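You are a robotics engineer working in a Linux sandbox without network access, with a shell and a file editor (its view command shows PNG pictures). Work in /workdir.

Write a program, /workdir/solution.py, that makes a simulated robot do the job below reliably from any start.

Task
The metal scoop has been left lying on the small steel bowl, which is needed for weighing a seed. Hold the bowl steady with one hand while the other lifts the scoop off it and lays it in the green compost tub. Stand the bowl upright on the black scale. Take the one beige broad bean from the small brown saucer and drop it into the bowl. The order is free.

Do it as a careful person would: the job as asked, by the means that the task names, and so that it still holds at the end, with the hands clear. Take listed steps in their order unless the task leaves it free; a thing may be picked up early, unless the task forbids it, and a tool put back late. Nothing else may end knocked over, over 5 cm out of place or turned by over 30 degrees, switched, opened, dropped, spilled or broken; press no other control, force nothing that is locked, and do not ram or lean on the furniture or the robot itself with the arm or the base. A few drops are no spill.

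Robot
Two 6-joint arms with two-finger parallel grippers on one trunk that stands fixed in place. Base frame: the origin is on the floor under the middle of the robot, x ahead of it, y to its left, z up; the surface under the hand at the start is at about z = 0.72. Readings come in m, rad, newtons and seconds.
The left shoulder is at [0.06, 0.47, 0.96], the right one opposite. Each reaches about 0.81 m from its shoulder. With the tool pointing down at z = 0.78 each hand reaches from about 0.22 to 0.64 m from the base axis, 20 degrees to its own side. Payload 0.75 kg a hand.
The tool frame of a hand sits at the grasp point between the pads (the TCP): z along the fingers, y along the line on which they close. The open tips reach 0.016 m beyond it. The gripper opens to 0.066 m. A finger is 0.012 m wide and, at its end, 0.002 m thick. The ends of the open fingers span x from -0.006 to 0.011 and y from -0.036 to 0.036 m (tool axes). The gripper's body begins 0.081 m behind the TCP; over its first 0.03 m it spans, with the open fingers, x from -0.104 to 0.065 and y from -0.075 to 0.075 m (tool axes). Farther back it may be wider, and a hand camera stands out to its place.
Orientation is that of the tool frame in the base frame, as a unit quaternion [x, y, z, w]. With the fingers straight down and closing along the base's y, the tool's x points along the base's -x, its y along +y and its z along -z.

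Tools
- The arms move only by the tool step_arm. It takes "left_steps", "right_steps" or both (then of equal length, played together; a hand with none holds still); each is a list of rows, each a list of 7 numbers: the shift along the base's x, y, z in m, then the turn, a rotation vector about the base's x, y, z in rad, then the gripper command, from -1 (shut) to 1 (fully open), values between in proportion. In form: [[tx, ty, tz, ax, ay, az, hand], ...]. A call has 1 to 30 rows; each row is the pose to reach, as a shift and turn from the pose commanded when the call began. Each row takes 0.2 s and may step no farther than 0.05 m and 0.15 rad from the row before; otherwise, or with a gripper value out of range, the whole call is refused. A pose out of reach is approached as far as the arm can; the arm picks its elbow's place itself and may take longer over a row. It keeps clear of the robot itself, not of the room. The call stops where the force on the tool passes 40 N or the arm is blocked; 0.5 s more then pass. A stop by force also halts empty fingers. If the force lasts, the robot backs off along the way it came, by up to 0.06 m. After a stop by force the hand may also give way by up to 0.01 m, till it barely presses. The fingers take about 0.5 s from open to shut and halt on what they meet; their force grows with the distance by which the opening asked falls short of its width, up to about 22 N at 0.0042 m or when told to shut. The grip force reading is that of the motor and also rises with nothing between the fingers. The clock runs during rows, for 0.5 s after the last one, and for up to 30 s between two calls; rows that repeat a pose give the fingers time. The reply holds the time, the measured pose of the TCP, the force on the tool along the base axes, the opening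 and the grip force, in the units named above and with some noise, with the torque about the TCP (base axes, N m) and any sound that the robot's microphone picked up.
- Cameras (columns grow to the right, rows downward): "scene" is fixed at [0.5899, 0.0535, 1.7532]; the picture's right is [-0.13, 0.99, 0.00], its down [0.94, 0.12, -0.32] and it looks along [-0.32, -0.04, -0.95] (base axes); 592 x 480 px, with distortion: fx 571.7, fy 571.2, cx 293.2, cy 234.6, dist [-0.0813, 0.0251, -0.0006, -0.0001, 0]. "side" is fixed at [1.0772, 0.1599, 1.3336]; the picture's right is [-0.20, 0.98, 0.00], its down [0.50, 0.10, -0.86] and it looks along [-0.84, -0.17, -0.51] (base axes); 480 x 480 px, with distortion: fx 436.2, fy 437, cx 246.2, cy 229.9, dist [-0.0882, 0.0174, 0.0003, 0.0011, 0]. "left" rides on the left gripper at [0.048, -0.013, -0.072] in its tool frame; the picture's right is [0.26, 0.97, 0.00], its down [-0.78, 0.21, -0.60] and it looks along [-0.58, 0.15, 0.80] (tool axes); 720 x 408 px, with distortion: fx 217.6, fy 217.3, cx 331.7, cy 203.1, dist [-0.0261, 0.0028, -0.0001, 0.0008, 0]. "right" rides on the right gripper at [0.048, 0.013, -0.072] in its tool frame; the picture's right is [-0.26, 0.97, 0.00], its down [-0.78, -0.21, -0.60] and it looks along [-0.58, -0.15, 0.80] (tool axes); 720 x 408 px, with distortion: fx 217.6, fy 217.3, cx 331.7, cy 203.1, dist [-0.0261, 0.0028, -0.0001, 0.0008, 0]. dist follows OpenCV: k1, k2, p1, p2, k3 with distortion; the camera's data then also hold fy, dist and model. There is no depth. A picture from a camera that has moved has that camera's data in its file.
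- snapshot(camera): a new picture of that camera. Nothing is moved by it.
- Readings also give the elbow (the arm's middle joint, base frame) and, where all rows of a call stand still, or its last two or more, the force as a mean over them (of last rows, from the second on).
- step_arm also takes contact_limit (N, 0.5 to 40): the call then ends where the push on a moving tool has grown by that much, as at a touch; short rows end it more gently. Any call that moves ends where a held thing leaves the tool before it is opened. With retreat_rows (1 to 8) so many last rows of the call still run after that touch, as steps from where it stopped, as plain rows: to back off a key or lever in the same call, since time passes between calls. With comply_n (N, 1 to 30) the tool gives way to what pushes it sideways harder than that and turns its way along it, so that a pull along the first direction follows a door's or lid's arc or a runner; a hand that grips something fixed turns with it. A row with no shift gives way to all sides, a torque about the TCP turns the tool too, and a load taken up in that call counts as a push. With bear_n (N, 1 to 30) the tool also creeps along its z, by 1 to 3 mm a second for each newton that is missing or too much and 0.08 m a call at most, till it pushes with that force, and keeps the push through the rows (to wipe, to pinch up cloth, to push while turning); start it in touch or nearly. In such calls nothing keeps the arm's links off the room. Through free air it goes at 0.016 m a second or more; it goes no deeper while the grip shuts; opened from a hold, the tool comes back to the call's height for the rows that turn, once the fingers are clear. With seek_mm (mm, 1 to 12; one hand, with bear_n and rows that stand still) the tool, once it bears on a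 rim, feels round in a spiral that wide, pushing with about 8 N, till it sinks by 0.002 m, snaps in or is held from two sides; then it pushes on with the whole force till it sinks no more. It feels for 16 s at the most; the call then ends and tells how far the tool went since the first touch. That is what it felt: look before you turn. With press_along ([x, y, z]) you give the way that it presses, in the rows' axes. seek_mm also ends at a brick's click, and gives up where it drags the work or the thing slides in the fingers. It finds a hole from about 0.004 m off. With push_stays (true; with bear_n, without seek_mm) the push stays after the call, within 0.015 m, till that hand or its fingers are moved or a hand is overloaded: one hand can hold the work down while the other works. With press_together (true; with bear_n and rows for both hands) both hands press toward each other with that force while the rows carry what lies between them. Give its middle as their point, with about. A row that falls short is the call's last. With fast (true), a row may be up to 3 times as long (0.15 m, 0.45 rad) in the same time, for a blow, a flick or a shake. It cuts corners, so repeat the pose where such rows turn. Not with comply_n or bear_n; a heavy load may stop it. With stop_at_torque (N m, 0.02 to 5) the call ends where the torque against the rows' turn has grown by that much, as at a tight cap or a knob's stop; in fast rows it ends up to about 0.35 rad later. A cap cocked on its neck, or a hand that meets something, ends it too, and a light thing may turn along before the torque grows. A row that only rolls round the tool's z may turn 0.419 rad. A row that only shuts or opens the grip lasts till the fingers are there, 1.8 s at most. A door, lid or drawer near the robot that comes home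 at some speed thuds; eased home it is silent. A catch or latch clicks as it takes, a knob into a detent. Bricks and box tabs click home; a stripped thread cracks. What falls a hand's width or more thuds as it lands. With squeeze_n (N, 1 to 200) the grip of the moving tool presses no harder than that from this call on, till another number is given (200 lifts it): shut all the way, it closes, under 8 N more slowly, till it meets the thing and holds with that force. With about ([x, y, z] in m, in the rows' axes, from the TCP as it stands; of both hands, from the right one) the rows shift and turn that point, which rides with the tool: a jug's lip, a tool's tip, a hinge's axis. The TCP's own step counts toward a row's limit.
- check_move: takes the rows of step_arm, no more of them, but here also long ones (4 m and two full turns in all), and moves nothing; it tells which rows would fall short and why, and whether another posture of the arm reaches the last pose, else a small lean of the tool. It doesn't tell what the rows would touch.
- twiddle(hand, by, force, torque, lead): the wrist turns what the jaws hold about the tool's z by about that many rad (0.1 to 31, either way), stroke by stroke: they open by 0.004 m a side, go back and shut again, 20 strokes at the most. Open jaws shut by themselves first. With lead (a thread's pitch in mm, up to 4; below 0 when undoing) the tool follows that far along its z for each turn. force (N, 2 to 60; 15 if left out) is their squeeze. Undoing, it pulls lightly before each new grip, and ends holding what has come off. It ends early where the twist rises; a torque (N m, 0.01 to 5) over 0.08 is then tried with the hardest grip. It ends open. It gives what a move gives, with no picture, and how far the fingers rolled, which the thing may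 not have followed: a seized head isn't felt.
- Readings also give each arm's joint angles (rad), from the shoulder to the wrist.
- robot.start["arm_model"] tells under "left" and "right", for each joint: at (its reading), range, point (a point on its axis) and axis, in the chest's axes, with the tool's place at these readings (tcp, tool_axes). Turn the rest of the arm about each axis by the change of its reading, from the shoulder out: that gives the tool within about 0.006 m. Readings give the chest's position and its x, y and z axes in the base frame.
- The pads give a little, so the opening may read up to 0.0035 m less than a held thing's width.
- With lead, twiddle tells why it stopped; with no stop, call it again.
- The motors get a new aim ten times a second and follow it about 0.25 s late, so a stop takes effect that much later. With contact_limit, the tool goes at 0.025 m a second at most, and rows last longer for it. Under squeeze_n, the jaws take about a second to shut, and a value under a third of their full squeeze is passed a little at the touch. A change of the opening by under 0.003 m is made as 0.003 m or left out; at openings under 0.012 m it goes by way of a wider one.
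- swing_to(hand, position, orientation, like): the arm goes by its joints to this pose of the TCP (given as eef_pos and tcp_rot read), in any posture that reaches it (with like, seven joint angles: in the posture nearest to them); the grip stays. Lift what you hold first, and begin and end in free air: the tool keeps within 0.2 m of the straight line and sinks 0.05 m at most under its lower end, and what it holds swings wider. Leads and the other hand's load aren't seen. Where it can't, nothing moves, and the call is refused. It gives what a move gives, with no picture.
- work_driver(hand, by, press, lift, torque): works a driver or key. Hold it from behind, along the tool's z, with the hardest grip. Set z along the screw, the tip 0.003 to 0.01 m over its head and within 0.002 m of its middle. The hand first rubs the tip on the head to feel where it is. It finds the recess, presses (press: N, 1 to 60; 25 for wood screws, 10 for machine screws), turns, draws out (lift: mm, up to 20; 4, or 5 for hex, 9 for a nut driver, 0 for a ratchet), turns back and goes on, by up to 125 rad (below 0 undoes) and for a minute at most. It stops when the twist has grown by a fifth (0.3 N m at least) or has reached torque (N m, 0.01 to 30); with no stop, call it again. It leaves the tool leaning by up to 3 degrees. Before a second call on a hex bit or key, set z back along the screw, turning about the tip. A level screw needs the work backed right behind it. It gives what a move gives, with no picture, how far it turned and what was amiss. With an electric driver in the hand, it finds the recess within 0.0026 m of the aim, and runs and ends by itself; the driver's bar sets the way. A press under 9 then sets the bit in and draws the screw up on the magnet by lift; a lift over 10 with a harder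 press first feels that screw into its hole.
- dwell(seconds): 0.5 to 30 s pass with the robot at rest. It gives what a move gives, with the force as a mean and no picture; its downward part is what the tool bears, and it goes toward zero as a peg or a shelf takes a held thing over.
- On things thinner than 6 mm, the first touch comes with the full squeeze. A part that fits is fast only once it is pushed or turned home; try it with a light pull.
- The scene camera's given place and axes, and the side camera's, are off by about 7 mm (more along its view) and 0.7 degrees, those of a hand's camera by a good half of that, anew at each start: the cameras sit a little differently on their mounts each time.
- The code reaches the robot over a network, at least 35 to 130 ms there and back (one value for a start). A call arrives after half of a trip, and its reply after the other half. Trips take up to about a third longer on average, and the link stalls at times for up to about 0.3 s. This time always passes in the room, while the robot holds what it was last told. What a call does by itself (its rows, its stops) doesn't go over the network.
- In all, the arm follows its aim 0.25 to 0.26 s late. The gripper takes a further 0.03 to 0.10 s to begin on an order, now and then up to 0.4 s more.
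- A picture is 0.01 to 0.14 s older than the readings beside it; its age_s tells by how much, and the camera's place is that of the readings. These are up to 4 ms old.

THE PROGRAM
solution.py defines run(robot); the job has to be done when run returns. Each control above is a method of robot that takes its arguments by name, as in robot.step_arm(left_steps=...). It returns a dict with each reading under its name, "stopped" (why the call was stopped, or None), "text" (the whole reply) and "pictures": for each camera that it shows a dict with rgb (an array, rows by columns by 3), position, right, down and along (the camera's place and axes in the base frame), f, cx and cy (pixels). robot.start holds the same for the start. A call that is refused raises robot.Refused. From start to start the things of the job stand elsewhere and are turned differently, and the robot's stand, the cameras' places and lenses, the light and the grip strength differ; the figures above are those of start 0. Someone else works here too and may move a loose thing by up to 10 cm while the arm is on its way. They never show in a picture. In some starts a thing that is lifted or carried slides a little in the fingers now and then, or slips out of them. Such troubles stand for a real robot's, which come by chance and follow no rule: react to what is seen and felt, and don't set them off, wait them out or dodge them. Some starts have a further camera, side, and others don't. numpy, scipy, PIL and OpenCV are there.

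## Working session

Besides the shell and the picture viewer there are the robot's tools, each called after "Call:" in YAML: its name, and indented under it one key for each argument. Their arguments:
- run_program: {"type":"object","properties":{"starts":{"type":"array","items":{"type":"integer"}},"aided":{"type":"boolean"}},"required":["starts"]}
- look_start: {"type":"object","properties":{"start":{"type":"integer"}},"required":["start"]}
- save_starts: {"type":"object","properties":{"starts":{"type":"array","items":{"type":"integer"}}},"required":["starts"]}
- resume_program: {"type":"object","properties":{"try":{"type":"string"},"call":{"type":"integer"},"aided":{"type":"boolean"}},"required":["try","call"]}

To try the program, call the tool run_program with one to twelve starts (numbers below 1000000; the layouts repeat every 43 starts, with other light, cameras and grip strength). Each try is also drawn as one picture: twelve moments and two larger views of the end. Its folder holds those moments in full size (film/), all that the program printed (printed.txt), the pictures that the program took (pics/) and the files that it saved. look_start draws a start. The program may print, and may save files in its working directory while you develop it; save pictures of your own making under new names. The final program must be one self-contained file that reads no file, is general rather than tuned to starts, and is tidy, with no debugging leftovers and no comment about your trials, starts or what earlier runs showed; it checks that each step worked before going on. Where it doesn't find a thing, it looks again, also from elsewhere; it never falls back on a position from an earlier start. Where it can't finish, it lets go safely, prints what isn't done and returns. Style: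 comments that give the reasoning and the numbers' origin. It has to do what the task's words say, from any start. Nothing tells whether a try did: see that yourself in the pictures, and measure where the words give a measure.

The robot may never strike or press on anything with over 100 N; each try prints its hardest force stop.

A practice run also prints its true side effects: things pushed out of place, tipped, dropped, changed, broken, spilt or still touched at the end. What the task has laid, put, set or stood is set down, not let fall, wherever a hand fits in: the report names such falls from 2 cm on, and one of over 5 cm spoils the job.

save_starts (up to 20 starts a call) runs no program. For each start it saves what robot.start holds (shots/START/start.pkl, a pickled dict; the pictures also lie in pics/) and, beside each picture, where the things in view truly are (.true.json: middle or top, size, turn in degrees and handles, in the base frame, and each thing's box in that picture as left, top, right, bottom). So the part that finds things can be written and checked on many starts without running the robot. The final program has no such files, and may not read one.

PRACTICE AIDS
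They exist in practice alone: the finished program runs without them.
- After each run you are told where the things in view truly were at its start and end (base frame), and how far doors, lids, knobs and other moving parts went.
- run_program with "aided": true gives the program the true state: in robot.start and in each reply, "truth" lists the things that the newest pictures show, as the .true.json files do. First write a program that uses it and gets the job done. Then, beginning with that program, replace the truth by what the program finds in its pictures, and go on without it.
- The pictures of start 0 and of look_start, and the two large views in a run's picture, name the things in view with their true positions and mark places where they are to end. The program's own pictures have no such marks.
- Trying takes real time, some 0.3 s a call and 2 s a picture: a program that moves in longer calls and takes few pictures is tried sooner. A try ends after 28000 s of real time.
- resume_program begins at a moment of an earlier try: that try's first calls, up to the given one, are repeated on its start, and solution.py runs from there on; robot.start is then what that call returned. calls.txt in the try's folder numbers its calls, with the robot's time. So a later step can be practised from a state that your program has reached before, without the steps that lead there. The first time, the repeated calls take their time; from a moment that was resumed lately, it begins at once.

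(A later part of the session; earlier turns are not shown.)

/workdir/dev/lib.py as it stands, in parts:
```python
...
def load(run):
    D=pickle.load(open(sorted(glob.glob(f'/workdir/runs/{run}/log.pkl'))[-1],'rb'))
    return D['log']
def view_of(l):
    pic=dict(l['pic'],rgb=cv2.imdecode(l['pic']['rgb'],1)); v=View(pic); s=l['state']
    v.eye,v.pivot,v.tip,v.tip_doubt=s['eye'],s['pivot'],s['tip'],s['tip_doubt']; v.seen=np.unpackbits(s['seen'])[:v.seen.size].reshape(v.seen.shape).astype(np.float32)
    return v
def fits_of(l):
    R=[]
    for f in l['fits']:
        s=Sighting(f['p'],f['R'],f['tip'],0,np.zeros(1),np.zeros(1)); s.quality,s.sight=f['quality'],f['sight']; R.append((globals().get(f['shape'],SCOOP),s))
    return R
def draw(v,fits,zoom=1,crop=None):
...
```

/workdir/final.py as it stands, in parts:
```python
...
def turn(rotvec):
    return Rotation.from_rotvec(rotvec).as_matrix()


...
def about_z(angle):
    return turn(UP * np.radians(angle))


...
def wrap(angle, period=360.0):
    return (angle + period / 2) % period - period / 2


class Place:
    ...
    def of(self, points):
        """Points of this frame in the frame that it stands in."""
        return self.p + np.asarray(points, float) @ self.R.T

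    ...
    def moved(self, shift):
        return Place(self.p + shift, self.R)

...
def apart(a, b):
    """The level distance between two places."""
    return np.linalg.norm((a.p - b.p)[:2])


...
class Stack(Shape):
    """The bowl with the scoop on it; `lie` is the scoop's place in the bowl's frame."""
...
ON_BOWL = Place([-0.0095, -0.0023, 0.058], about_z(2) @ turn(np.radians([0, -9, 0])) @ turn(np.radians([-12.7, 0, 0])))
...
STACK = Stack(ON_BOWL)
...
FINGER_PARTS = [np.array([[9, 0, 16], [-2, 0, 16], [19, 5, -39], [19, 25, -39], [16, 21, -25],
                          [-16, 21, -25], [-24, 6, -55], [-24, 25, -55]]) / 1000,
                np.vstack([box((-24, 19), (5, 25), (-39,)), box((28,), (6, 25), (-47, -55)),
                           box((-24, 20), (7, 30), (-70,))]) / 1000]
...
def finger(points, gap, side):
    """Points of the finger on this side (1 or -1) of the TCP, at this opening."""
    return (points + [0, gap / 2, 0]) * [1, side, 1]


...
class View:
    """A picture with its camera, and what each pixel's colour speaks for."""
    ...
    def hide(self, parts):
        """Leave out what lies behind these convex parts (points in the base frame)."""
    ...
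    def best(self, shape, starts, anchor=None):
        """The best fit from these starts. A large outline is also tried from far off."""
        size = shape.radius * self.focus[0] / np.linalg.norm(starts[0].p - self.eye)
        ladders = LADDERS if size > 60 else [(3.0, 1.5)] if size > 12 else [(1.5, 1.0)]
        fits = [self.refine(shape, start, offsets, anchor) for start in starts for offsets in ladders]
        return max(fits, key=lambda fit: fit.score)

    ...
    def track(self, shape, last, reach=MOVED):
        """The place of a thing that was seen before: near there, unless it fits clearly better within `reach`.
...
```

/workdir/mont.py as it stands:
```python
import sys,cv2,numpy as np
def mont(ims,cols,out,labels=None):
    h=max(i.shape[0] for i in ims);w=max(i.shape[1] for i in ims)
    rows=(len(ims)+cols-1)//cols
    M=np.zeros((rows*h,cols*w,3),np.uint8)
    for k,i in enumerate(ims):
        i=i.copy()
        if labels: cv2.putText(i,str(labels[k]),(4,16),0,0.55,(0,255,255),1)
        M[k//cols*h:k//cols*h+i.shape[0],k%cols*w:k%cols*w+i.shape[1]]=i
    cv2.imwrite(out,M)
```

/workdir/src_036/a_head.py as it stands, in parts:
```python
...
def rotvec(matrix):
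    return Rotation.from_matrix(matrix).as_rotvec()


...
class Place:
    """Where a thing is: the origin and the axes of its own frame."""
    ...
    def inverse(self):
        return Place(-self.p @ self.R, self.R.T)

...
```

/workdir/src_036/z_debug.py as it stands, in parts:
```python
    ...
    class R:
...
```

```bash
cd /workdir && cp final.py solution.py && grep -n "" runs/042_start9077/out.txt | cut -c1-200 | sed -n 18,75p; cat src/c_shapes.py
```

```text
18:  r t=17 to [ 290. -350. 1050.] err [ 0.1 -1.1 -1.1] deg [-0.  -0.1 -0.3] way [ 1 -1  1 -1  1  1] q [0.48, -0.33, 1.95, -0.0, 1.52, 0.48] Fz 3.5 gap 66.0
19: [6] look scene
20:     STACK [456.7 -59.6 717.6] yaw 91 tip [-0.  0.] q 0.56 s 1.00 off [ 1.7 -9.6 -2.4] trueyaw -90.0
21:  r t=21 to [ 393.7  -74.9 1020. ] err [-0.8  3.5 -6.5] deg [-0.3 -0.3  0. ] way [ 1  1 -1  1  1  1] q [0.88, 0.62, 0.8, -0.01, 1.72, 0.88] Fz -9.4 gap 66.0
22: [7] look right shift [ 1.3  3.4 -7.3] cq 0.67
23:     STACK [454.  -43.7 716.9] yaw 87 tip [1.  0.2] q 0.55 s 0.93 off [-1.   6.3 -3.1] trueyaw -90.0
24: [8] to bowl right shift [ 1.3  3.4 -7.3] cq 0.67
25:     gap 66.0 | dish [455. -50. 743.] y-90 t0 | scoop [455. -60. 778.] y-89 t9 | bean [ 330. -150.  727.] y-90 t0
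26:  r t=29 to [360.4 -69.9 872.4] err [-0.2 -5.5 -0.7] deg [-0.6  1.9 -0. ] way [-1  1  1  1 -1 -1] q [0.96, 0.38, 1.76, -0.16, 0.61, -0.48] Fz 4.1 gap 19.4
27: [9] look right shift [ 1.3  3.4 -7. ] cq 0.70
28:     STACK [452.7 -50.4 716.2] yaw 87 tip [ 1.8 -0.5] q 0.51 s 0.81 off [-2.3 -0.4 -3.8] trueyaw -90.0
29:  r t=32 to [378.1 -61.5 816.9] err [-0.7  2.9  2.4] deg [0.4 0.  0.8] way [-1  1 -1 -1 -1  1] q [0.95, 0.52, 1.74, -0.23, 0.44, -0.44] Fz 5.0 gap 19.4
30: [10] look right shift [ 1.2  3.5 -7. ] cq 0.70
31:     STACK [454.2 -51.4 716.8] yaw 88 tip [ 2.7 -0.5] q 0.53 s 0.70 off [-0.8 -1.4 -3.2] trueyaw -90.0
32:  r t=36 to [390.6 -54.7 787.8] err [-3.4 -0.  -1.8] deg [-0.1  0.6  0.1] way [-1  1 -1  1 -1 -1] q [0.93, 0.62, 1.7, -0.2, 0.38, -0.48] Fz 5.4 gap 19.4
33: [11] look right shift [ 1.2  3.5 -7. ] cq 0.67
34:     STACK [454.9 -51.6 718.4] yaw 89 tip [ 2.6 -0.2] q 0.51 s 0.65 off [-0.1 -1.6 -1.6] trueyaw -90.0
35:   miss [ 0.4  5.2 24.9]
36:  r t=39 to [387.6 -59.6 800.2] err [-1.4 -0.9 -1.5] deg [-0.2  0.4 -0.2] way [-1 -1  1  1  1 -1] q [0.92, 0.58, 1.73, -0.17, 0.39, -0.53] Fz -9.3 gap 19.4
37:  r t=40 to [391.5 -55.9 789.5] err [-0.9 -1.  -0.6] deg [0.  0.3 0.2] way [-1  1 -1 -1 -1  1] q [0.92, 0.61, 1.71, -0.17, 0.37, -0.54] Fz 5.3 gap 19.4
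38: [12] look right shift [ 1.1  3.5 -6.9] cq 0.65
39:     STACK [455.5 -51.1 717.5] yaw 89 tip [ 2.7 -0.7] q 0.51 s 0.66 off [ 0.5 -1.1 -2.5] trueyaw -90.0
40:   miss [ 0.8  1.1 28.1]
41:    feel 5:0.0/6N 9:-0.3/4N 14:-0.5/6N 19:0.7/4N 23:-0.5/4N 28:0.3/5N
42: [13] at bowl right shift [ 1.1  3.5 -6.9] cq 0.65
43:     gap 19.4 | dish [455. -50. 743.] y-90 t0 | scoop [457. -59. 778.] y-89 t10 | bean [ 330. -150.  727.] y-90 t0
44: [14] held bowl right shift [ 1.1  3.5 -6.9] cq 0.65
45:     gap 1.9 | dish [453. -49. 744.] y-88 t2 | scoop [455. -58. 779.] y-89 t9 | bean [ 330. -150.  727.] y-90 t0 | thought [455.6 -50.5 717.3] y89 pitch -0
46:  l t=56 to [500.7  30.9 894.9] err [ -1.7   4.7 -16.3] deg [1.  2.3 0.2] way [ 1  1 -1  1  1 -1] q [0.58, 0.85, 1.0, 0.74, 1.09, -1.23] Fz 1.7 gap 26.0
47: [15] look left shift [-9.9  8.3  5.2] cq 0.61
48:     STACK [454.9 -54.7 721.8] yaw 87 tip [-1.9 -1.6] q 0.51 s 0.70 off [ 1.9 -5.7  2.8] trueyaw -88.0
49:   miss [ 2.  27.9]
50:  r t=60 to [385.  -25.2 764.7] err [-1.4 -1.1 -1.2] deg [-0.1 -0.1 -0.2] way [ 1  1 -1 -1  1  1] q [0.98, 0.72, 1.61, -0.28, 0.37, -0.38] Fz 4.8 gap 1.9
51: [16] at bowl right shift [ 1.1  3.5 -6.9] cq 0.65
52:     gap 11.9 | dish [437. -28. 743.] y-88 t0 | scoop [439. -38. 778.] y-89 t9 | bean [ 330. -150.  727.] y-90 t0
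53: [17] held bowl right shift [ 1.1  3.5 -6.9] cq 0.65
54:     gap 1.9 | dish [437. -27. 744.] y-88 t2 | scoop [438. -37. 779.] y-88 t9 | bean [ 330. -150.  727.] y-90 t0 | thought [439.  -27.1 717.5] y89 pitch -0
55:  l t=66 to [476.9  13.3 857.8] err [-2.1  1.2  1.1] deg [ 0.4  0.2 -0.3] way [ 1 -1  1  1 -1 -1] q [0.65, 0.8, 1.16, 0.79, 0.9, -1.4] Fz -4.9 gap 26.0
56: [18] look left shift [-9.9  8.3  5.2] cq 0.65
57:     STACK [435.8 -24.6 725.2] yaw 88 tip [-3.  -4.6] q 0.52 s 0.57 off [-1.2  1.4  6.2] trueyaw -88.0
58:  l t=69 to [469.7  -0.8 836.1] err [-0.7  0.5 -0.2] deg [-0.  -0.2 -0.2] way [ 1  1  1  1 -1 -1] q [0.69, 0.82, 1.22, 0.86, 0.76, -1.49] Fz 5.1 gap 26.0
59: [19] look left shift [-10.    8.2   5.1] cq 0.66
60:     STACK [438.4 -25.1 725. ] yaw 87 tip [-2.5 -4.4] q 0.50 s 0.49 off [1.4 0.9 6. ] trueyaw -88.0
61:   miss [ 1.1  3.8 42.9]
62:    feel 5:-0.1/3N 10:-0.7/2N 14:-0.3/4N 19:0.1/4N 24:-1.2/4N 29:0.6/4N 33:0.5/4N 38:0.4/4N 43:0.3/4N
63: [20] at scoop left shift [-10.    8.2   5.1] cq 0.66
64:     gap 26.0 | dish [437. -26. 745.] y-88 t2 | scoop [437. -38. 780.] y-88 t9 | bean [ 330. -150.  727.] y-90 t0
65: [21] held scoop left shift [-10.    8.2   5.1] cq 0.66
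66:     gap 3.6 | dish [438. -27. 743.] y-88 t0 | scoop [440. -40. 778.] y-89 t16 | bean [ 330. -150.  727.] y-90 t0 | thought [453.2 -41.8 776.5] y93 pitch 7
67:  l t=84 to [474.  -29.7 849.2] err [-5.2 -2.6 -4.3] deg [ 0.2  0.5 -0.8] way [-1 -1  1 -1  1  1] q [0.73, 0.9, 1.04, 0.78, 0.83, -1.35] Fz -6.3 gap 2.3
68: [22] scooplift left shift [-10.    8.2   5.1] cq 0.66
69:     gap 2.3 | dish [437. -26. 745.] y-88 t3 | scoop [437. -36. 809.] y-91 t24 | bean [ 330. -150.  727.] y-90 t0 | thought [447.6 -39.  812.3] y92 pitch 7
70:  l t=86 to [484.   15.3 884.2] err [ 1.5 -1.  -1. ] deg [-0.   0.1  0.3] way [-1 -1  1  1  1 -1] q [0.64, 0.77, 1.16, 0.79, 0.87, -1.4] Fz -6.3 gap 2.3
71: [23] scooplift left shift [-10.    8.2   5.1] cq 0.66
72:     gap 2.3 | dish [437. -26. 745.] y-88 t3 | scoop [454.   9. 848.] y-90 t24 | bean [ 330. -150.  727.] y-90 t0 | thought [464.6   7.1 850.5] y93 pitch 7
73:  l t=89 to [474.  105.3 899.2] err [-1.3  0.   2.8] deg [ 0.4 -0.4  0.2] way [-1 -1  1  1  1 -1] q [0.51, 0.54, 1.51, 0.87, 0.88, -1.62] Fz -6.1 gap 2.3
74: [24] scooplift left shift [-10.    8.2   5.1] cq 0.66
75:     gap 2.3 | dish [437. -26. 745.] y-88 t3 | scoop [441. 100. 868.] y-90 t24 | bean [ 330. -150.  727.] y-90 t0 | thought [452.1  98.4 869.1] y93 pitch 7

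# ---------------------------------------------------------------- shapes

class Shape:
    """A thing as convex parts, the uppermost first; a part is (corner points, colour).

    `colour` is what the thing is first sought by and `top` the height at which that shows
    from above. `period` is the turn after which it looks the same (0: any turn). A `floor`
    is a part that is seen through the last one. `sure` is the least quality of a fit that
    counts: about two thirds of what the true outline gets.
    """

    def __init__(self, name, colour, top, period, sure, parts, floor=None, hollow=False):
        self.name, self.colour, self.top, self.period, self.sure = name, colour, top, period, sure
        self.parts, self.floor, self.hollow = parts + ([floor] if floor else []), floor, hollow
        self.corners = np.vstack([corners for corners, _ in parts])
        self.radius = np.linalg.norm(self.corners[:, :2], axis=1).max()
        self.colours = sorted({colour for _, colour in self.parts})


class Stack(Shape):
    """The bowl with the scoop on it; `lie` is the scoop's place in the bowl's frame."""

    def __init__(self, lie):
        parts = [lie.of(corners) for corners, _ in SCOOP.parts] + [RIM]
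        super().__init__("bowl with the scoop", "grey", 0.064, 360, 0.33, [(part, "grey") for part in parts])
        self.lie = lie


def oval(a, b, z, count=48):
    """A level ellipse with these half axes."""
    t = np.linspace(0, 2 * np.pi, count, endpoint=False)
    return np.column_stack([a * np.cos(t), b * np.sin(t), np.full(count, z)])


def rounded(length, width, corner, z):
    """A level rectangle with round corners."""
    ring = oval(corner, corner, z, 20) @ about_z(9).T
    return ring + np.sign(ring) * [length / 2 - corner, width / 2 - corner, 0]


def box(xs, ys, zs):
    return np.array([[x, y, z] for x in xs for y in ys for z in zs], float)


def padded(points, margin):
    """Corner points of a convex part that is larger all round."""
    return (np.asarray(points)[:, None] + unit(box((-1, 1), (-1, 1), (-1, 1))) * margin).reshape(-1, 3)


def trough(stations):
    """The scoop's half-round body, from stations (x, half width, z of the rim)."""
    t = np.linspace(-np.pi / 2, np.pi / 2, 15)
    floors = np.interp([x for x, _, _ in stations], [0.075, 0.11], [-0.0205, -0.0138])
    return np.vstack([np.column_stack([np.full(t.size, x), half * np.sin(t), rim + (floor - rim) * np.cos(t)])
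                      for (x, half, rim), floor in zip(stations, floors)])


def rod(stations):
    """A round bar along x, from stations (x, radius, z of its axis)."""
    return np.vstack([oval(r, r, x, 12)[:, [2, 0, 1]] + UP * z for x, r, z in stations])


# The sizes are measured on the things. Each frame stands on the thing's support, but the
# scoop's: that lies at the middle of its length and height, with x toward its mouth.
BOWL_RADIUS, BOWL_HEIGHT, BOWL_FLOOR, BOWL_SLOPE = 0.0545, 0.046, 0.002, 19.0
SCALE_HEIGHT = 0.018
PAN = np.array([0.018, 0.0, SCALE_HEIGHT])      # the pan's middle, away from the display
ON_PAN = 0.025                                  # this far from it, the bowl's foot is still 2 cm inside the edge
TUB_HEIGHT, COMPOST = 0.09, 0.022
TUB_INSIDE = np.array([0.107, 0.077])           # half its length and width just above the compost
SAUCER_FLOOR = 0.004

TROUGH = trough([(-0.0202, 0.035, 0.0144), (0.015, 0.0369, 0.0153), (0.05, 0.0374, 0.014), (0.075, 0.0362, 0.0087),
                 (0.093, 0.0329, 0.0), (0.104, 0.0208, -0.0095), (0.11, 0.005, -0.0128)])
NECK = rod([(-0.0202, 0.006, 0.0055), (-0.045, 0.006, 0.006)])
HANDLE = rod([(-0.045, 0.006, 0.006), (-0.07, 0.0097, 0.005), (-0.0995, 0.0104, 0.0065),
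              (-0.106, 0.0076, 0.007), (-0.109, 0.001, 0.0075)])
# On the bowl the scoop rests with its mouth raised by 9 degrees, rolled by 13 to its left.
ON_BOWL = Place([-0.0095, -0.0023, 0.058], about_z(2) @ turn(np.radians([0, -9, 0])) @ turn(np.radians([-12.7, 0, 0])))
RIM, FLOOR = oval(BOWL_RADIUS, BOWL_RADIUS, BOWL_HEIGHT), oval(0.0385, 0.0385, BOWL_FLOOR)
BEAN_BODY = np.vstack([oval(0.012 * r, 0.0075 * r, z, 24) for r, z in ((0.6, 0.0007), (1, 0.0035), (0.6, 0.0063))])

SCOOP = Shape("scoop", "steel", 0.006, 360, 0.5, [(part, "steel") for part in (TROUGH, HANDLE, NECK)])
STACK = Stack(ON_BOWL)
BOWL = Shape("bowl", "grey", BOWL_HEIGHT, 0, 0.42, [(RIM, "grey")], floor=(FLOOR, "light"))
SCALE = Shape("scale", "grey", SCALE_HEIGHT, 360, 0.55,
              [(box((-0.1, -0.074), (-0.031, 0.031), (SCALE_HEIGHT,)), "light"),
               (np.vstack([rounded(0.22, 0.17, 0.018, z) for z in (0.004, SCALE_HEIGHT)]), "grey")])
TUB = Shape("tub", "green", TUB_HEIGHT, 180, 0.55,
            [(np.vstack([rounded(0.244, 0.184, 0.02, TUB_HEIGHT), rounded(0.244, 0.184, 0.02, 0.083),
                         rounded(0.205, 0.145, 0.015, 0.0)]), "green")], hollow=True)
SAUCER = Shape("saucer", "red", 0.021, 0, 0.48,
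               [(np.vstack([oval(0.0495, 0.0495, 0.02), oval(0.03, 0.03, 0.0)]), "red")])
BEAN = Shape("bean", "beige", 0.0035, 180, 0.32, [(BEAN_BODY, "beige")])
# On the dark compost it is lightness that tells the steel.
LIGHT_SCOOP = Shape("scoop", "light", 0.006, 360, 0.62, [(part, "light") for part in (TROUGH, HANDLE, NECK)])
# The bare bowl or a crate's slat may pass for the scoop's body, but nothing beside them for its handle.
SCOOP_HANDLE = Shape("scoop", "steel", 0.006, 360, 0.43, [(HANDLE, "steel")])
# Beige tells the bean from the saucer and the bowl, but from the wood only its yellow does.
STRAY_BEAN = Shape("bean", "yellow", 0.0035, 180, 0.38, [(BEAN_BODY, "yellow")])
# Steel on the black scale hardly differs in colour, but the bowl's floor mirrors the roof light.
BOWL_ON_SCALE = Shape("bowl", "light", BOWL_FLOOR, 0, 0.45, [(RIM, "light")], floor=(FLOOR, "light"))

# A finger in the tool's axes, y from its pad outward, measured in the hand cameras'
# pictures: the outline of its end, then its blade and its root as convex parts.
FINGER_END = np.array([[12.2, 10.35, -4], [8.6, 0.2, 16], [-1.7, 0.06, 16], [-15.5, 3.7, -24]]) / 1000
FINGER_PARTS = [np.array([[9, 0, 16], [-2, 0, 16], [19, 5, -39], [19, 25, -39], [16, 21, -25],
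                          [-16, 21, -25], [-24, 6, -55], [-24, 25, -55]]) / 1000,
                np.vstack([box((-24, 19), (5, 25), (-39,)), box((28,), (6, 25), (-47, -55)),
                           box((-24, 20), (7, 30), (-70,))]) / 1000]
# The rest of the gripper, within its given bounds: the fingers' rail and what stands across it.
HAND_PARTS = [box((-0.028, 0.028), (-0.075, 0.075), (-0.111, -0.081)),
              box((-0.104, 0.065), (-0.03, 0.03), (-0.2, -0.081))]

# The front of the robot's deck, which overhangs the bench.
DECK = box((FREE_X[0] - 0.1, FREE_X[0]), (-0.6, 0.6), (0.773, 0.833))


def finger(points, gap, side):
    """Points of the finger on this side (1 or -1) of the TCP, at this opening."""
    return (points + [0, gap / 2, 0]) * [1, side, 1]
```

```bash
cd /workdir && cat runs/041_start9077/pics/043_left.json; cat src/a_head.py | sed -n 1,117p; python - <<'E'
exec(open('dev/lib.py').read())
import json
L=load('042_start9077')
l=L[18]
print(l['pic'].keys())
# camera in tool frame
P=Place(*l['pose']); v=View(dict(l['pic'],rgb=cv2.imdecode(l['pic']['rgb'],1)))
cam=P.inverse()@Place(v.eye,v.axes.T)
print(cam.p*1000)
for n in ['037','043','046','054','119','156','162','164']:
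    j=json.load(open(f'runs/041_start9077/pics/{n}_left.json'))
    C=Place(j['position'],Rotation.from_matrix(np.array([j['right'],j['down'],j['along']]).T).as_matrix())
    T=C@cam.inverse()
    print(n,T.p*1000,np.degrees(rotvec(T.R@P.R.T)))
E
```

```text
{"position": [0.4662, 0.0992, 0.8792], "right": [0.9671, 0.1747, -0.1851], "down": [0.2164, -0.181, 0.9594], "along": [0.1342, -0.9679, -0.2129], "f": 217.6, "cx": 331.7, "cy": 203.1, "fy": 217.3, "dist": [-0.0261, 0.0028, -0.0001, 0.0008, 0], "model": "radial", "age_s": 0.027}"""Clear the scoop off the bowl, stand the bowl on the scale and put the bean into it.

The right hand pinches the bowl's rim and keeps it while the left hand pinches the
scoop's side wall, lifts the scoop off and lays it in the tub. The right hand then
carries the bowl to the scale and fetches the bean. If the saucer stands so near the
robot's deck that the hand has no room over it, it is first drawn out by some 3 cm.

Things are found by fitting their known outlines to the pictures. Every grasp is closed
in on with the hand's own camera, every step is checked by a look afterwards, and a step
that has not worked is taken up again from what the cameras show then.

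Lengths are in metres and angles in degrees unless a name says otherwise.
"""
from functools import cached_property

import cv2
import numpy as np
from scipy.spatial.transform import Rotation

UP = np.array([0.0, 0.0, 1.0])
BENCH = 0.72            # height of the bench top
FREE_X = 0.18, 0.58     # its free strip, from the robot's deck to the plant crates
MID_X = sum(FREE_X) / 2


class Trouble(Exception):
    """A step that did not work; the text says what was seen or felt."""


# ---------------------------------------------------------------- geometry

def unit(v):
    v = np.asarray(v, float)
    return v / np.linalg.norm(v, axis=-1, keepdims=True)


def turn(rotvec):
    return Rotation.from_rotvec(rotvec).as_matrix()


def rotvec(matrix):
    return Rotation.from_matrix(matrix).as_rotvec()


def about_z(angle):
    return turn(UP * np.radians(angle))


def heading(azimuth):
    """The level unit vector at this angle from the base's x."""
    return about_z(azimuth)[:, 0]


def azimuth_of(v):
    return np.degrees(np.arctan2(v[1], v[0]))


def wrap(angle, period=360.0):
    return (angle + period / 2) % period - period / 2


class Place:
    """Where a thing is: the origin and the axes of its own frame."""

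    def __init__(self, p, R):
        self.p, self.R = np.asarray(p, float), R

    @property
    def yaw(self):
        return azimuth_of(self.R[:, 0])

    def of(self, points):
        """Points of this frame in the frame that it stands in."""
        return self.p + np.asarray(points, float) @ self.R.T

    def __matmul__(self, inner):
        return Place(self.of(inner.p), self.R @ inner.R)

    def inverse(self):
        return Place(-self.p @ self.R, self.R.T)

    def moved(self, shift):
        return Place(self.p + shift, self.R)

    def back(self, distance):
        """A hand's pose, drawn back along its fingers."""
        return self.moved(-distance * self.R[:, 2])


def apart(a, b):
    """The level distance between two places."""
    return np.linalg.norm((a.p - b.p)[:2])


def tool_frame(fingers, camera_side):
    """Tool axes with z along `fingers` and x, the camera's side, nearest to `camera_side`."""
    z = unit(fingers)
    x = unit(camera_side - z * (z @ camera_side))
    return np.column_stack([x, np.cross(z, x), z])


def leaning(azimuth, lean, camera_azimuth):
    """A hand that points down, its wrist tipped by `lean` toward `azimuth`."""
    back = UP * np.cos(np.radians(lean)) + heading(azimuth) * np.sin(np.radians(lean))
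    return tool_frame(-back, heading(camera_azimuth))


def astride(outward, slope, lean):
    """A hand astride a wall that flares toward `outward` by `slope`.

    The wrist is tipped along the wall by `lean`, toward the camera's side.
    """
    along = np.cross(UP, outward)
    slope, lean = np.radians([slope, lean])
    wall = UP * np.cos(slope) + outward * np.sin(slope)
    return tool_frame(-(wall * np.cos(lean) + along * np.sin(lean)), along)

dict_keys(['position', 'right', 'down', 'along', 'f', 'cx', 'cy', 'fy', 'dist', 'model', 'age_s', 'rgb'])
[ 49.3 -13.2 -71.6]
037 [499.   33.4 881.1] [1.6 7.8 2.2]
043 [477.7  14.5 858.7] [-0.5  0.4  2.7]
046 [484.1 -24.4 841.3] [-0.9  1.5 -8.2]
054 [454.4  48.7 916.1] [  0.    4.3 -30.1]
119 [498.9  35.5 856.6] [ 0.5  7.6 -6.9]
156 [478.8  48.3 881. ] [ 0.3  7.7 -0.7]
162 [472.7  20.4 855.6] [ 0.3  2.2 -3.2]
164 [465.    9.5 832.7] [-0.3  2.  -2.2]
```

```bash
cd /workdir && cat > dev/r9077.py <<'E'
exec(open('dev/lib.py').read())
import json
L=load('042_start9077')
l=L[15]
P=Place(*l['pose']); v=View(dict(l['pic'],rgb=cv2.imdecode(l['pic']['rgb'],1)))
cam=P.inverse()@Place(v.eye,v.axes.T); shift=l['shift']
def vw(n,tip,gap=0.026):
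    j=json.load(open(f'runs/041_start9077/pics/{n}_left.json')); j['rgb']=cv2.imread(f'runs/041_start9077/pics/{n}_left.png')[...,::-1].copy()
    v=View(j); T=Place(v.eye,v.axes.T)@cam.inverse()
    v.eye=v.eye+T.R@shift; v.pivot,v.tip,v.tip_doubt=T.p,tip,0.06
    v.hide([T.of(finger(p,gap,s)) for p in FINGER_PARTS for s in (1,-1)])
    return v
def show(tag,f): print(tag,f.p*1000,'yaw %.0f'%f.yaw,'tip',np.degrees(f.tip),'q %.2f s %.2f sc %.3f'%(f.quality,f.sight,f.score))
if __name__=='__main__':
    last=fits_of(L[12])[0][1]; tip=l['state']['tip']; ims=[]
    for n,slack in (('037',.07),('043',.05),('046',.025),('054',.07)):
        v=vw(n,tip); a=v.best(STACK,[last],last); show(n+' anch',a); f=v.track(STACK,last,slack); show(n+' trak',f)
        ims.append(draw(v,[(STACK,f)]))
        last,tip=f,f.tip
        if n=='037': last=last.moved(np.array([-.016,.022,0]))
    cv2.imwrite('/tmp/v.png',np.vstack([np.hstack(ims[:2]),np.hstack(ims[2:])]))
E
python dev/r9077.py
```

```text
037 anch [453.8 -50.6 723. ] yaw 90 tip [-2.5 -1. ] q 0.44 s 0.70 sc 0.396
037 trak [453.8 -50.6 723. ] yaw 90 tip [-2.5 -1. ] q 0.44 s 0.70 sc 0.396
043 anch [452.4 -36.1 726.6] yaw 83 tip [-1.4  3.7] q 0.47 s 0.52 sc 0.322
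043 trak [444.3 -40.5 729.6] yaw 78 tip [-2.   0.5] q 0.46 s 0.52 sc 0.379
046 anch [445.3 -31.9 731.8] yaw 79 tip [-2.2  1.6] q 0.35 s 0.40 sc 0.317
046 trak [445.3 -31.9 731.8] yaw 79 tip [-2.2  1.6] q 0.35 s 0.40 sc 0.317
054 anch [446.  -36.3 733.6] yaw 77 tip [-3.1  2.1] q 0.38 s 0.78 sc 0.367
054 trak [446.  -36.3 733.6] yaw 77 tip [-3.1  2.1] q 0.38 s 0.78 sc 0.367
```

View /tmp/v.png

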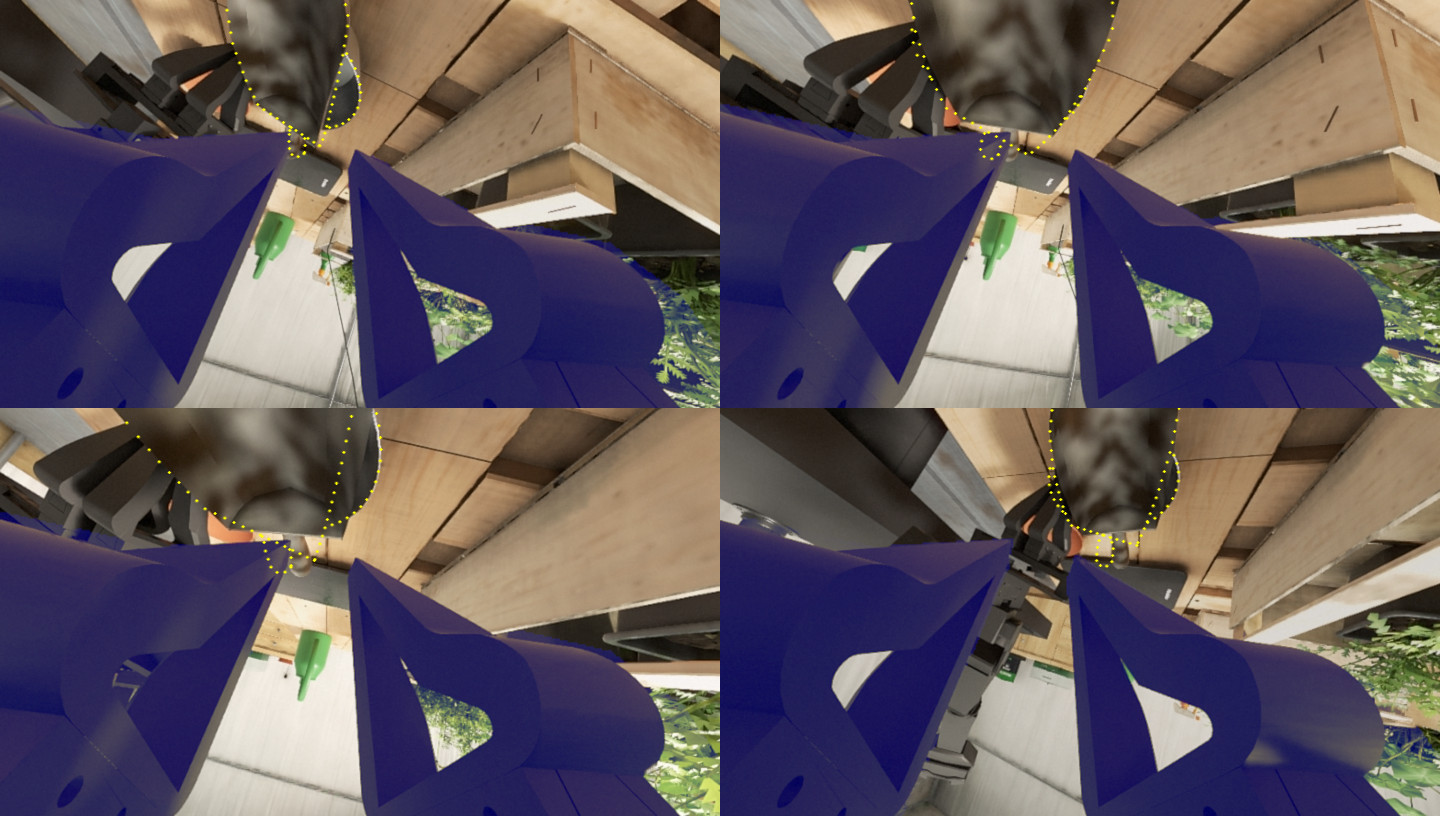

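```bash
cd /workdir && cat > dev/r9077b.py <<'E'
__name__='x'
exec(open('dev/r9077.py').read())
def rolled(deg):
    t=np.radians(deg)
    return Stack(Place([0,-0.010*t,0],about_z(-0.275*deg))@ON_BOWL@Place([0,0,0],turn([t,0,0])))
V={d:rolled(d) for d in (-25,0,12,25,38,50)}
last=fits_of(L[12])[0][1]; tip=l['state']['tip']; ims=[]
for n,slack in (('037',.07),('043',.05),('046',.025),('054',.07),('119',.07),('156',.07)):
    v=vw(n,tip); F={}
    for d,S in V.items():
        t0=time.time(); F[d]=v.track(S,last,slack); show(f'{n} {d:3d} {time.time()-t0:.1f}s',F[d])
    d=max(F,key=lambda d:F[d].score); f=F[d]
    ims.append(draw(v,[(V[d],f)]))
    last,tip=f,f.tip
    if n=='037': last=last.moved(np.array([-.016,.022,0]))
cv2.imwrite('/tmp/v.png',np.vstack([np.hstack(ims[:2]),np.hstack(ims[2:4]),np.hstack(ims[4:])]))
E
python dev/r9077b.py
```

```text
037 -25 0.9s [463.8 -53.  719.2] yaw 78 tip [-3.   3.3] q 0.43 s 0.73 sc 0.386
037   0 0.8s [453.8 -50.6 723. ] yaw 90 tip [-2.5 -1. ] q 0.44 s 0.70 sc 0.396
037  12 0.9s [458.6 -59.5 716. ] yaw 98 tip [-1.9  0.7] q 0.40 s 0.79 sc 0.383
037  25 0.9s [457.7 -65.8 712.6] yaw 104 tip [-1.1  0.1] q 0.40 s 0.78 sc 0.380
037  38 0.9s [460.6 -58.8 718.5] yaw 105 tip [-1.4  1.9] q 0.40 s 0.72 sc 0.372
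037  50 0.9s [459.7 -78.4 711.6] yaw 100 tip [-0.4  0.8] q 0.35 s 0.83 sc 0.340
043 -25 1.0s [435.7 -49.1 733.2] yaw 61 tip [-2.  -2.6] q 0.38 s 0.60 sc 0.339
043   0 0.9s [444.3 -40.5 729.6] yaw 78 tip [-2.   0.5] q 0.46 s 0.52 sc 0.379
043  12 0.9s [449.  -36.4 724.2] yaw 87 tip [-2.2  1.8] q 0.52 s 0.54 sc 0.403
043  25 0.9s [441.4 -39.1 725.2] yaw 90 tip [-1.3 -2.7] q 0.56 s 0.54 sc 0.437
043  38 0.9s [441.1 -34.3 727.5] yaw 93 tip [-4.6 -1.4] q 0.46 s 0.48 sc 0.363
043  50 0.9s [438.3 -41.8 728.5] yaw 92 tip [-4.6 -1.4] q 0.37 s 0.52 sc 0.321
046 -25 1.2s [440.5 -33.7 729.5] yaw 89 tip [-2.2 -2.7] q 0.29 s 0.47 sc 0.293
046   0 1.0s [441.6 -34.5 730.7] yaw 90 tip [-0.8 -1.9] q 0.31 s 0.47 sc 0.301
046  12 1.0s [441.8 -34.3 728.7] yaw 89 tip [-2.7 -1.6] q 0.33 s 0.49 sc 0.310
046  25 1.0s [440.9 -41.4 725.2] yaw 89 tip [-1.4 -2.4] q 0.44 s 0.51 sc 0.374
046  38 1.0s [441.9 -39.8 725.8] yaw 89 tip [-2.1 -1.5] q 0.35 s 0.42 sc 0.322
046  50 1.0s [440.5 -41.6 726.7] yaw 91 tip [-1.8 -2. ] q 0.29 s 0.41 sc 0.297
054 -25 1.0s [427.7 -86.4 723.8] yaw 50 tip [-0.2 -1.2] q 0.34 s 0.97 sc 0.338
054   0 1.0s [439.  -34.6 733.2] yaw 77 tip [-3.  -1.1] q 0.37 s 0.77 sc 0.349
054  12 1.0s [440.3 -49.3 724.6] yaw 88 tip [-1.2 -1. ] q 0.40 s 0.79 sc 0.379
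054  25 1.0s [436.9 -43.9 728.3] yaw 90 tip [-1.9 -2. ] q 0.48 s 0.77 sc 0.444
054  38 1.0s [430.4 -43.4 729.7] yaw 93 tip [-2.4 -4.2] q 0.44 s 0.76 sc 0.383
054  50 1.0s [434.6 -40.4 735.3] yaw 97 tip [-3.3 -2.1] q 0.38 s 0.79 sc 0.353
119 -25 1.0s [441.9 -23.2 737.6] yaw 72 tip [-1.2 -0.2] q 0.48 s 0.68 sc 0.417
119   0 0.8s [437.1 -36.3 722.6] yaw 88 tip [-3.5 -2.3] q 0.40 s 0.72 sc 0.370
119  12 0.9s [434.  -39.5 723.3] yaw 89 tip [-2.2 -4.4] q 0.40 s 0.69 sc 0.360
119  25 0.9s [431.2 -43.5 723.5] yaw 89 tip [ 0.9 -4.9] q 0.36 s 0.67 sc 0.323
119  38 0.8s [436.8 -38.6 725.1] yaw 91 tip [-1.5 -2.7] q 0.35 s 0.61 sc 0.333
119  50 0.8s [436.8 -38.1 728. ] yaw 94 tip [-1.7 -2.8] q 0.37 s 0.62 sc 0.335
156 -25 1.0s [447.4 -39.1 733.5] yaw 70 tip [0.9 3. ] q 0.44 s 0.74 sc 0.373
156   0 0.9s [442.5 -47.4 725.3] yaw 82 tip [0.3 0. ] q 0.50 s 0.79 sc 0.447
156  12 0.9s [436.8 -50.5 722.8] yaw 87 tip [ 0.6 -2.4] q 0.46 s 0.81 sc 0.403
156  25 0.8s [436.7 -42.7 735.5] yaw 83 tip [-0.9  0.6] q 0.36 s 0.73 sc 0.344
156  38 0.7s [433.5 -39.8 740.8] yaw 85 tip [-0.7 -0.5] q 0.31 s 0.72 sc 0.312
156  50 0.8s [444.8 -55.4 725. ] yaw 105 tip [1.4 1.3] q 0.47 s 0.79 sc 0.416
```

View /tmp/v.png

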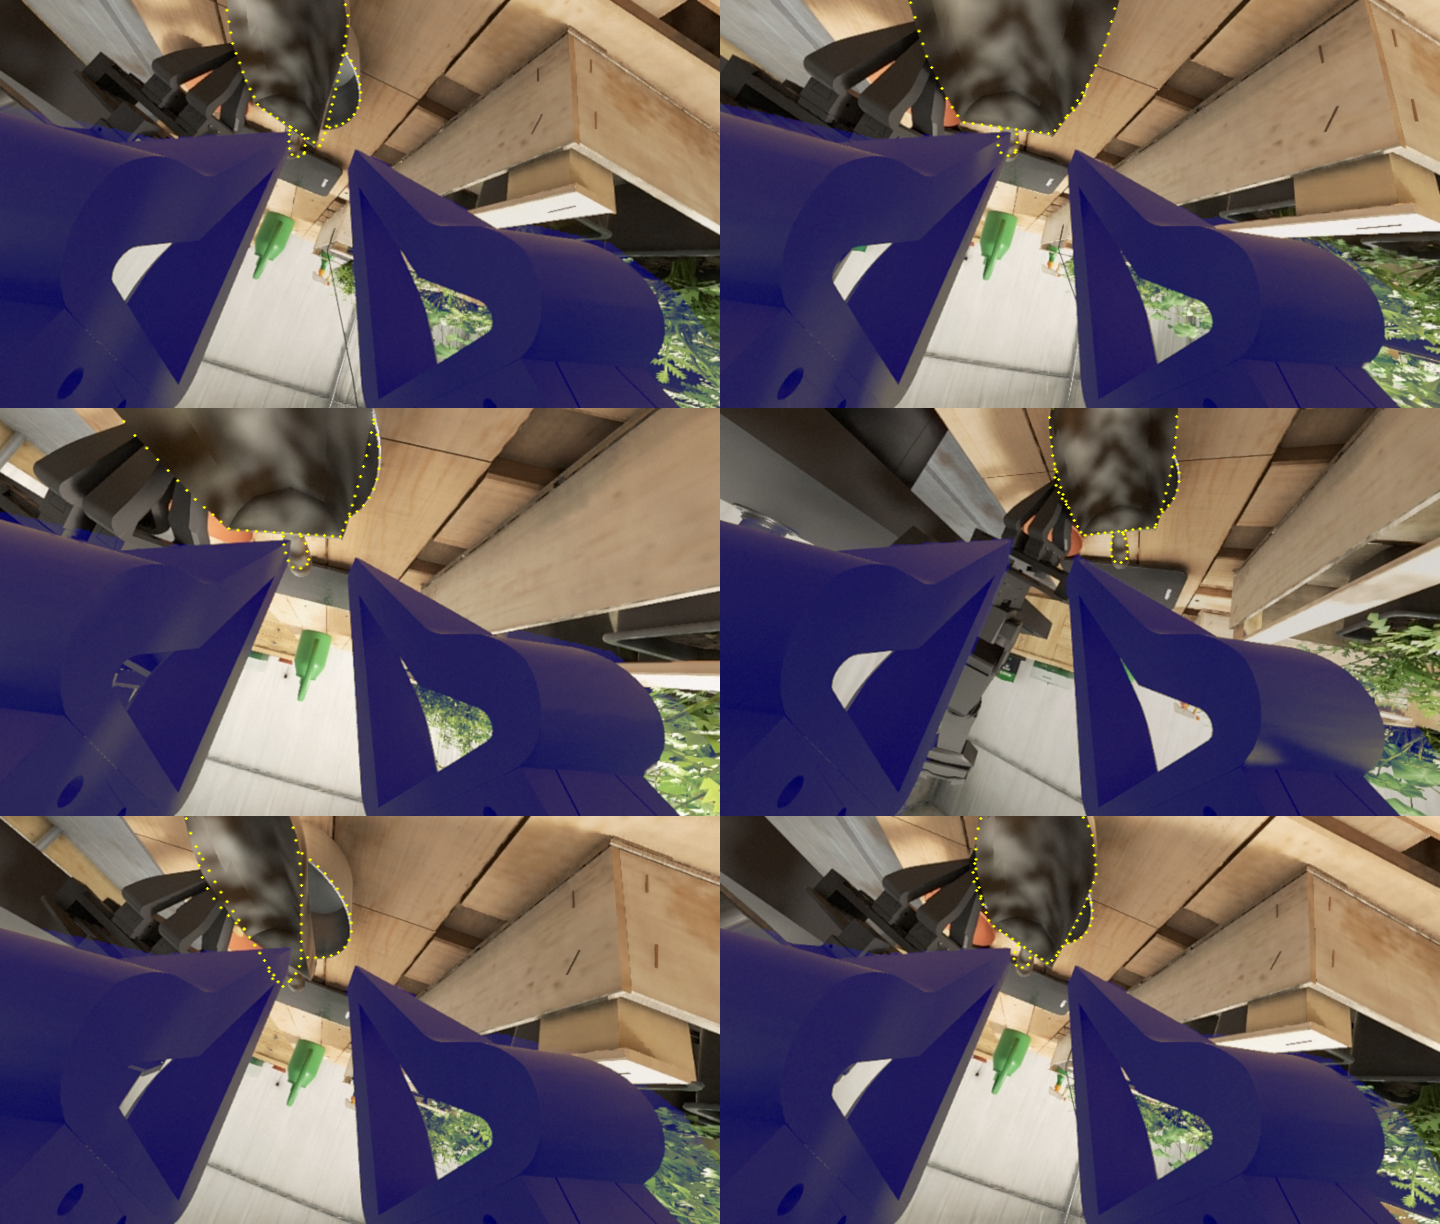

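```bash
cd /workdir && nproc && ls runs/*/log.pkl | wc -l && ls runs/*/log.pkl | sed 's/runs.//;s/.log.pkl//' | tr '\n' ' ' && cat > dev/lies.py <<'E'
import os
os.environ['OMP_NUM_THREADS']='1'; os.environ['OPENBLAS_NUM_THREADS']='1'
exec(open('dev/lib.py').read())
cv2.setNumThreads(1)
from multiprocessing import Pool
def rolled(deg):
    t=np.radians(deg)
    return Stack(Place([0,-0.010*t,0],about_z(-0.275*deg))@ON_BOWL@Place([0,0,0],turn([t,0,0])))
V={d:rolled(d) for d in (0,25,-25)}
def one(run):
    try: L=load(run)
    except Exception as e: return []
    out=[]; last=None
    for i,l in enumerate(L):
        fs=[f for f in l['fits'] if f['shape']=='STACK']
        if not fs: continue
        f=fs[0]; now=Place(f['p'],f['R'])
        if l['cam']=='left' and last is not None and 'seen' in l['state']:
            v=view_of(l); st=last if apart(last,now)<0.015 else Place((last.p+now.p)/2,last.R)
            F={d:v.track(S,st,0.05) for d,S in V.items()}
            out.append((run,i,[(F[d].score,F[d].quality,wrap(F[d].yaw-now.yaw),apart(F[d],now)) for d in V]))
        if l['cam'] in('left','right'): last=now
    return out
runs=[r.split('/')[1] for r in sorted(glob.glob('runs/*/log.pkl'))][-90:]
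with Pool(os.cpu_count()) as p: R=sum(p.map(one,runs,1),[])
pickle.dump(R,open('/tmp/lies.pkl','wb'))
A=np.array([r[2] for r in R]); print(len(R))
np.set_printoptions(precision=3)
for k in (1,2): print('gain',list(V)[k],np.percentile(A[:,k,0]-A[:,0,0],[0,25,50,75,90,97,100]))
for r in R:
    a=np.array(r[2])
    if a[1:,0].max()>a[0,0]+0.005: print(r[0],r[1],np.round(a[:,0],3),'q',np.round(a[:,1],2),'yaw',np.round(a[:,2]),'d',np.round(a[:,3]*1000))
E
timeout 570 python dev/lies.py
```

```text
2
100
003_start0 004_start2 005_start7 006_start1 006_start11 006_start12 006_start18 006_start20 006_start25 006_start27 006_start28 006_start29 006_start4 008_start0 009_start0 010_start1 010_start12 010_start25 012_start12 012_start2 012_start25 012_start3 012_start5 012_start6 013_start10 013_start13 013_start14 013_start5 013_start6 013_start7 013_start8 013_start9 014_start13 014_start14 014_start5 014_start7 014_start8 014_start9 015_start11 015_start13 015_start15 015_start16 015_start17 015_start4 015_start6 015_start8 016_start18 016_start19 016_start20 016_start22 016_start23 016_start24 016_start26 016_start27 016_start28 016_start30 017_start12 017_start20 017_start4 017_start7 017_start9 019_start12 019_start5 020_start9 021_start46 021_start53 021_start57 022_start100 022_start106 022_start109 022_start110 022_start113 022_start86 022_start87 022_start92 022_start97 022_start98 022_start99 023_start132 023_start133 023_start134 023_start136 023_start137 023_start138 023_start88 023_start98 030_start2003 030_start41 032_start9031 033_start9031 034_start13 034_start17 034_start24 034_start8 034_start92 035_start17 035_start20 035_start24 035_start9 042_start9077 314
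gain 25 [-0.151 -0.112 -0.095 -0.074 -0.053 -0.019  0.115]
gain -25 [-0.156 -0.118 -0.101 -0.084 -0.064 -0.04   0.059]
013_start5 26 [0.324 0.305 0.382] q [0.33 0.32 0.39] yaw [ 1.  3. 85.] d [1. 6. 8.]
013_start5 28 [0.333 0.312 0.393] q [0.34 0.32 0.4 ] yaw [-0.  1. 85.] d [1. 7. 8.]
034_start17 31 [0.306 0.315 0.281] q [0.3  0.33 0.27] yaw [-20.   0.   0.] d [ 3. 10. 12.]
034_start17 32 [0.281 0.325 0.295] q [0.3  0.35 0.28] yaw [-0. -2. -2.] d [20.  5. 45.]
035_start24 31 [0.369 0.484 0.326] q [0.4  0.52 0.36] yaw [-18.   4. -28.] d [31. 30. 34.]
035_start24 32 [0.388 0.453 0.287] q [0.48 0.57 0.28] yaw [-9.  3. -6.] d [25. 24. 37.]
035_start24 33 [0.347 0.364 0.317] q [0.39 0.47 0.33] yaw [ -6.   1. -24.] d [21. 16. 15.]
```

```bash
cd /workdir && sed -e "s/l\['cam'\]=='left' and/l['cam']=='right' and/" -e "s/for d in (0,25,-25)/for d in (0,25)/" -e "s/for k in (1,2)/for k in (1,)/" -e "s/\[-90:\]/[-70:]/" dev/lies.py > dev/lies_r.py && timeout 560 python dev/lies_r.py
```

```text
274
gain 25 [-0.106 -0.073 -0.059 -0.046  0.005  0.035  0.074]
014_start7 26 [0.335 0.366] q [0.34 0.37] yaw [ 15. -46.] d [3. 4.]
014_start7 36 [0.345 0.372] q [0.35 0.37] yaw [ -8. -45.] d [3. 7.]
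014_start7 43 [0.341 0.363] q [0.34 0.36] yaw [ -1. -47.] d [1. 4.]
014_start8 24 [0.421 0.47 ] q [0.44 0.48] yaw [2. 3.] d [7. 9.]
014_start8 31 [0.42  0.464] q [0.43 0.48] yaw [0. 3.] d [3. 5.]
014_start8 38 [0.42  0.446] q [0.43 0.48] yaw [-2.  3.] d [7. 7.]
016_start20 43 [0.335 0.341] q [0.34 0.34] yaw [11. 11.] d [3. 7.]
016_start28 9 [0.184 0.225] q [0.16 0.16] yaw [-148. -150.] d [186. 188.]
017_start4 26 [0.482 0.532] q [0.51 0.55] yaw [0. 5.] d [ 2. 11.]
017_start4 28 [0.397 0.408] q [0.43 0.45] yaw [-0.  4.] d [0. 5.]
033_start9031 22 [0.423 0.469] q [0.48 0.55] yaw [0. 2.] d [1. 5.]
034_start13 25 [0.464 0.496] q [0.48 0.51] yaw [-1.  4.] d [3. 8.]
034_start17 23 [0.393 0.428] q [0.42 0.47] yaw [-0.  2.] d [2. 4.]
034_start17 25 [0.417 0.429] q [0.44 0.47] yaw [7. 8.] d [3. 1.]
034_start17 26 [0.356 0.395] q [0.4  0.47] yaw [4. 4.] d [3. 1.]
034_start17 27 [0.349 0.418] q [0.38 0.48] yaw [ 4. 15.] d [2. 1.]
034_start24 23 [0.345 0.36 ] q [0.37 0.39] yaw [48. 48.] d [15. 20.]
034_start24 43 [0.349 0.358] q [0.35 0.37] yaw [0. 1.] d [1. 2.]
034_start24 54 [0.356 0.362] q [0.36 0.37] yaw [-0.  1.] d [2. 2.]
034_start8 26 [0.377 0.451] q [0.41 0.48] yaw [-0.  5.] d [0. 3.]
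034_start92 27 [0.472 0.486] q [0.5  0.52] yaw [-0.  3.] d [ 4. 13.]
034_start92 29 [0.417 0.447] q [0.46 0.49] yaw [0. 6.] d [0. 2.]
035_start17 23 [0.396 0.426] q [0.43 0.48] yaw [-0.  2.] d [3. 3.]
035_start17 25 [0.377 0.388] q [0.42 0.49] yaw [5. 1.] d [11. 14.]
035_start24 23 [0.36  0.383] q [0.37 0.4 ] yaw [ 0. 46.] d [ 2. 27.]
035_start24 25 [0.341 0.352] q [0.35 0.36] yaw [-35. -32.] d [1. 3.]
035_start24 26 [0.372 0.391] q [0.39 0.43] yaw [27. 25.] d [1. 4.]
035_start9 27 [0.318 0.328] q [0.32 0.34] yaw [15. 14.] d [3. 5.]
```

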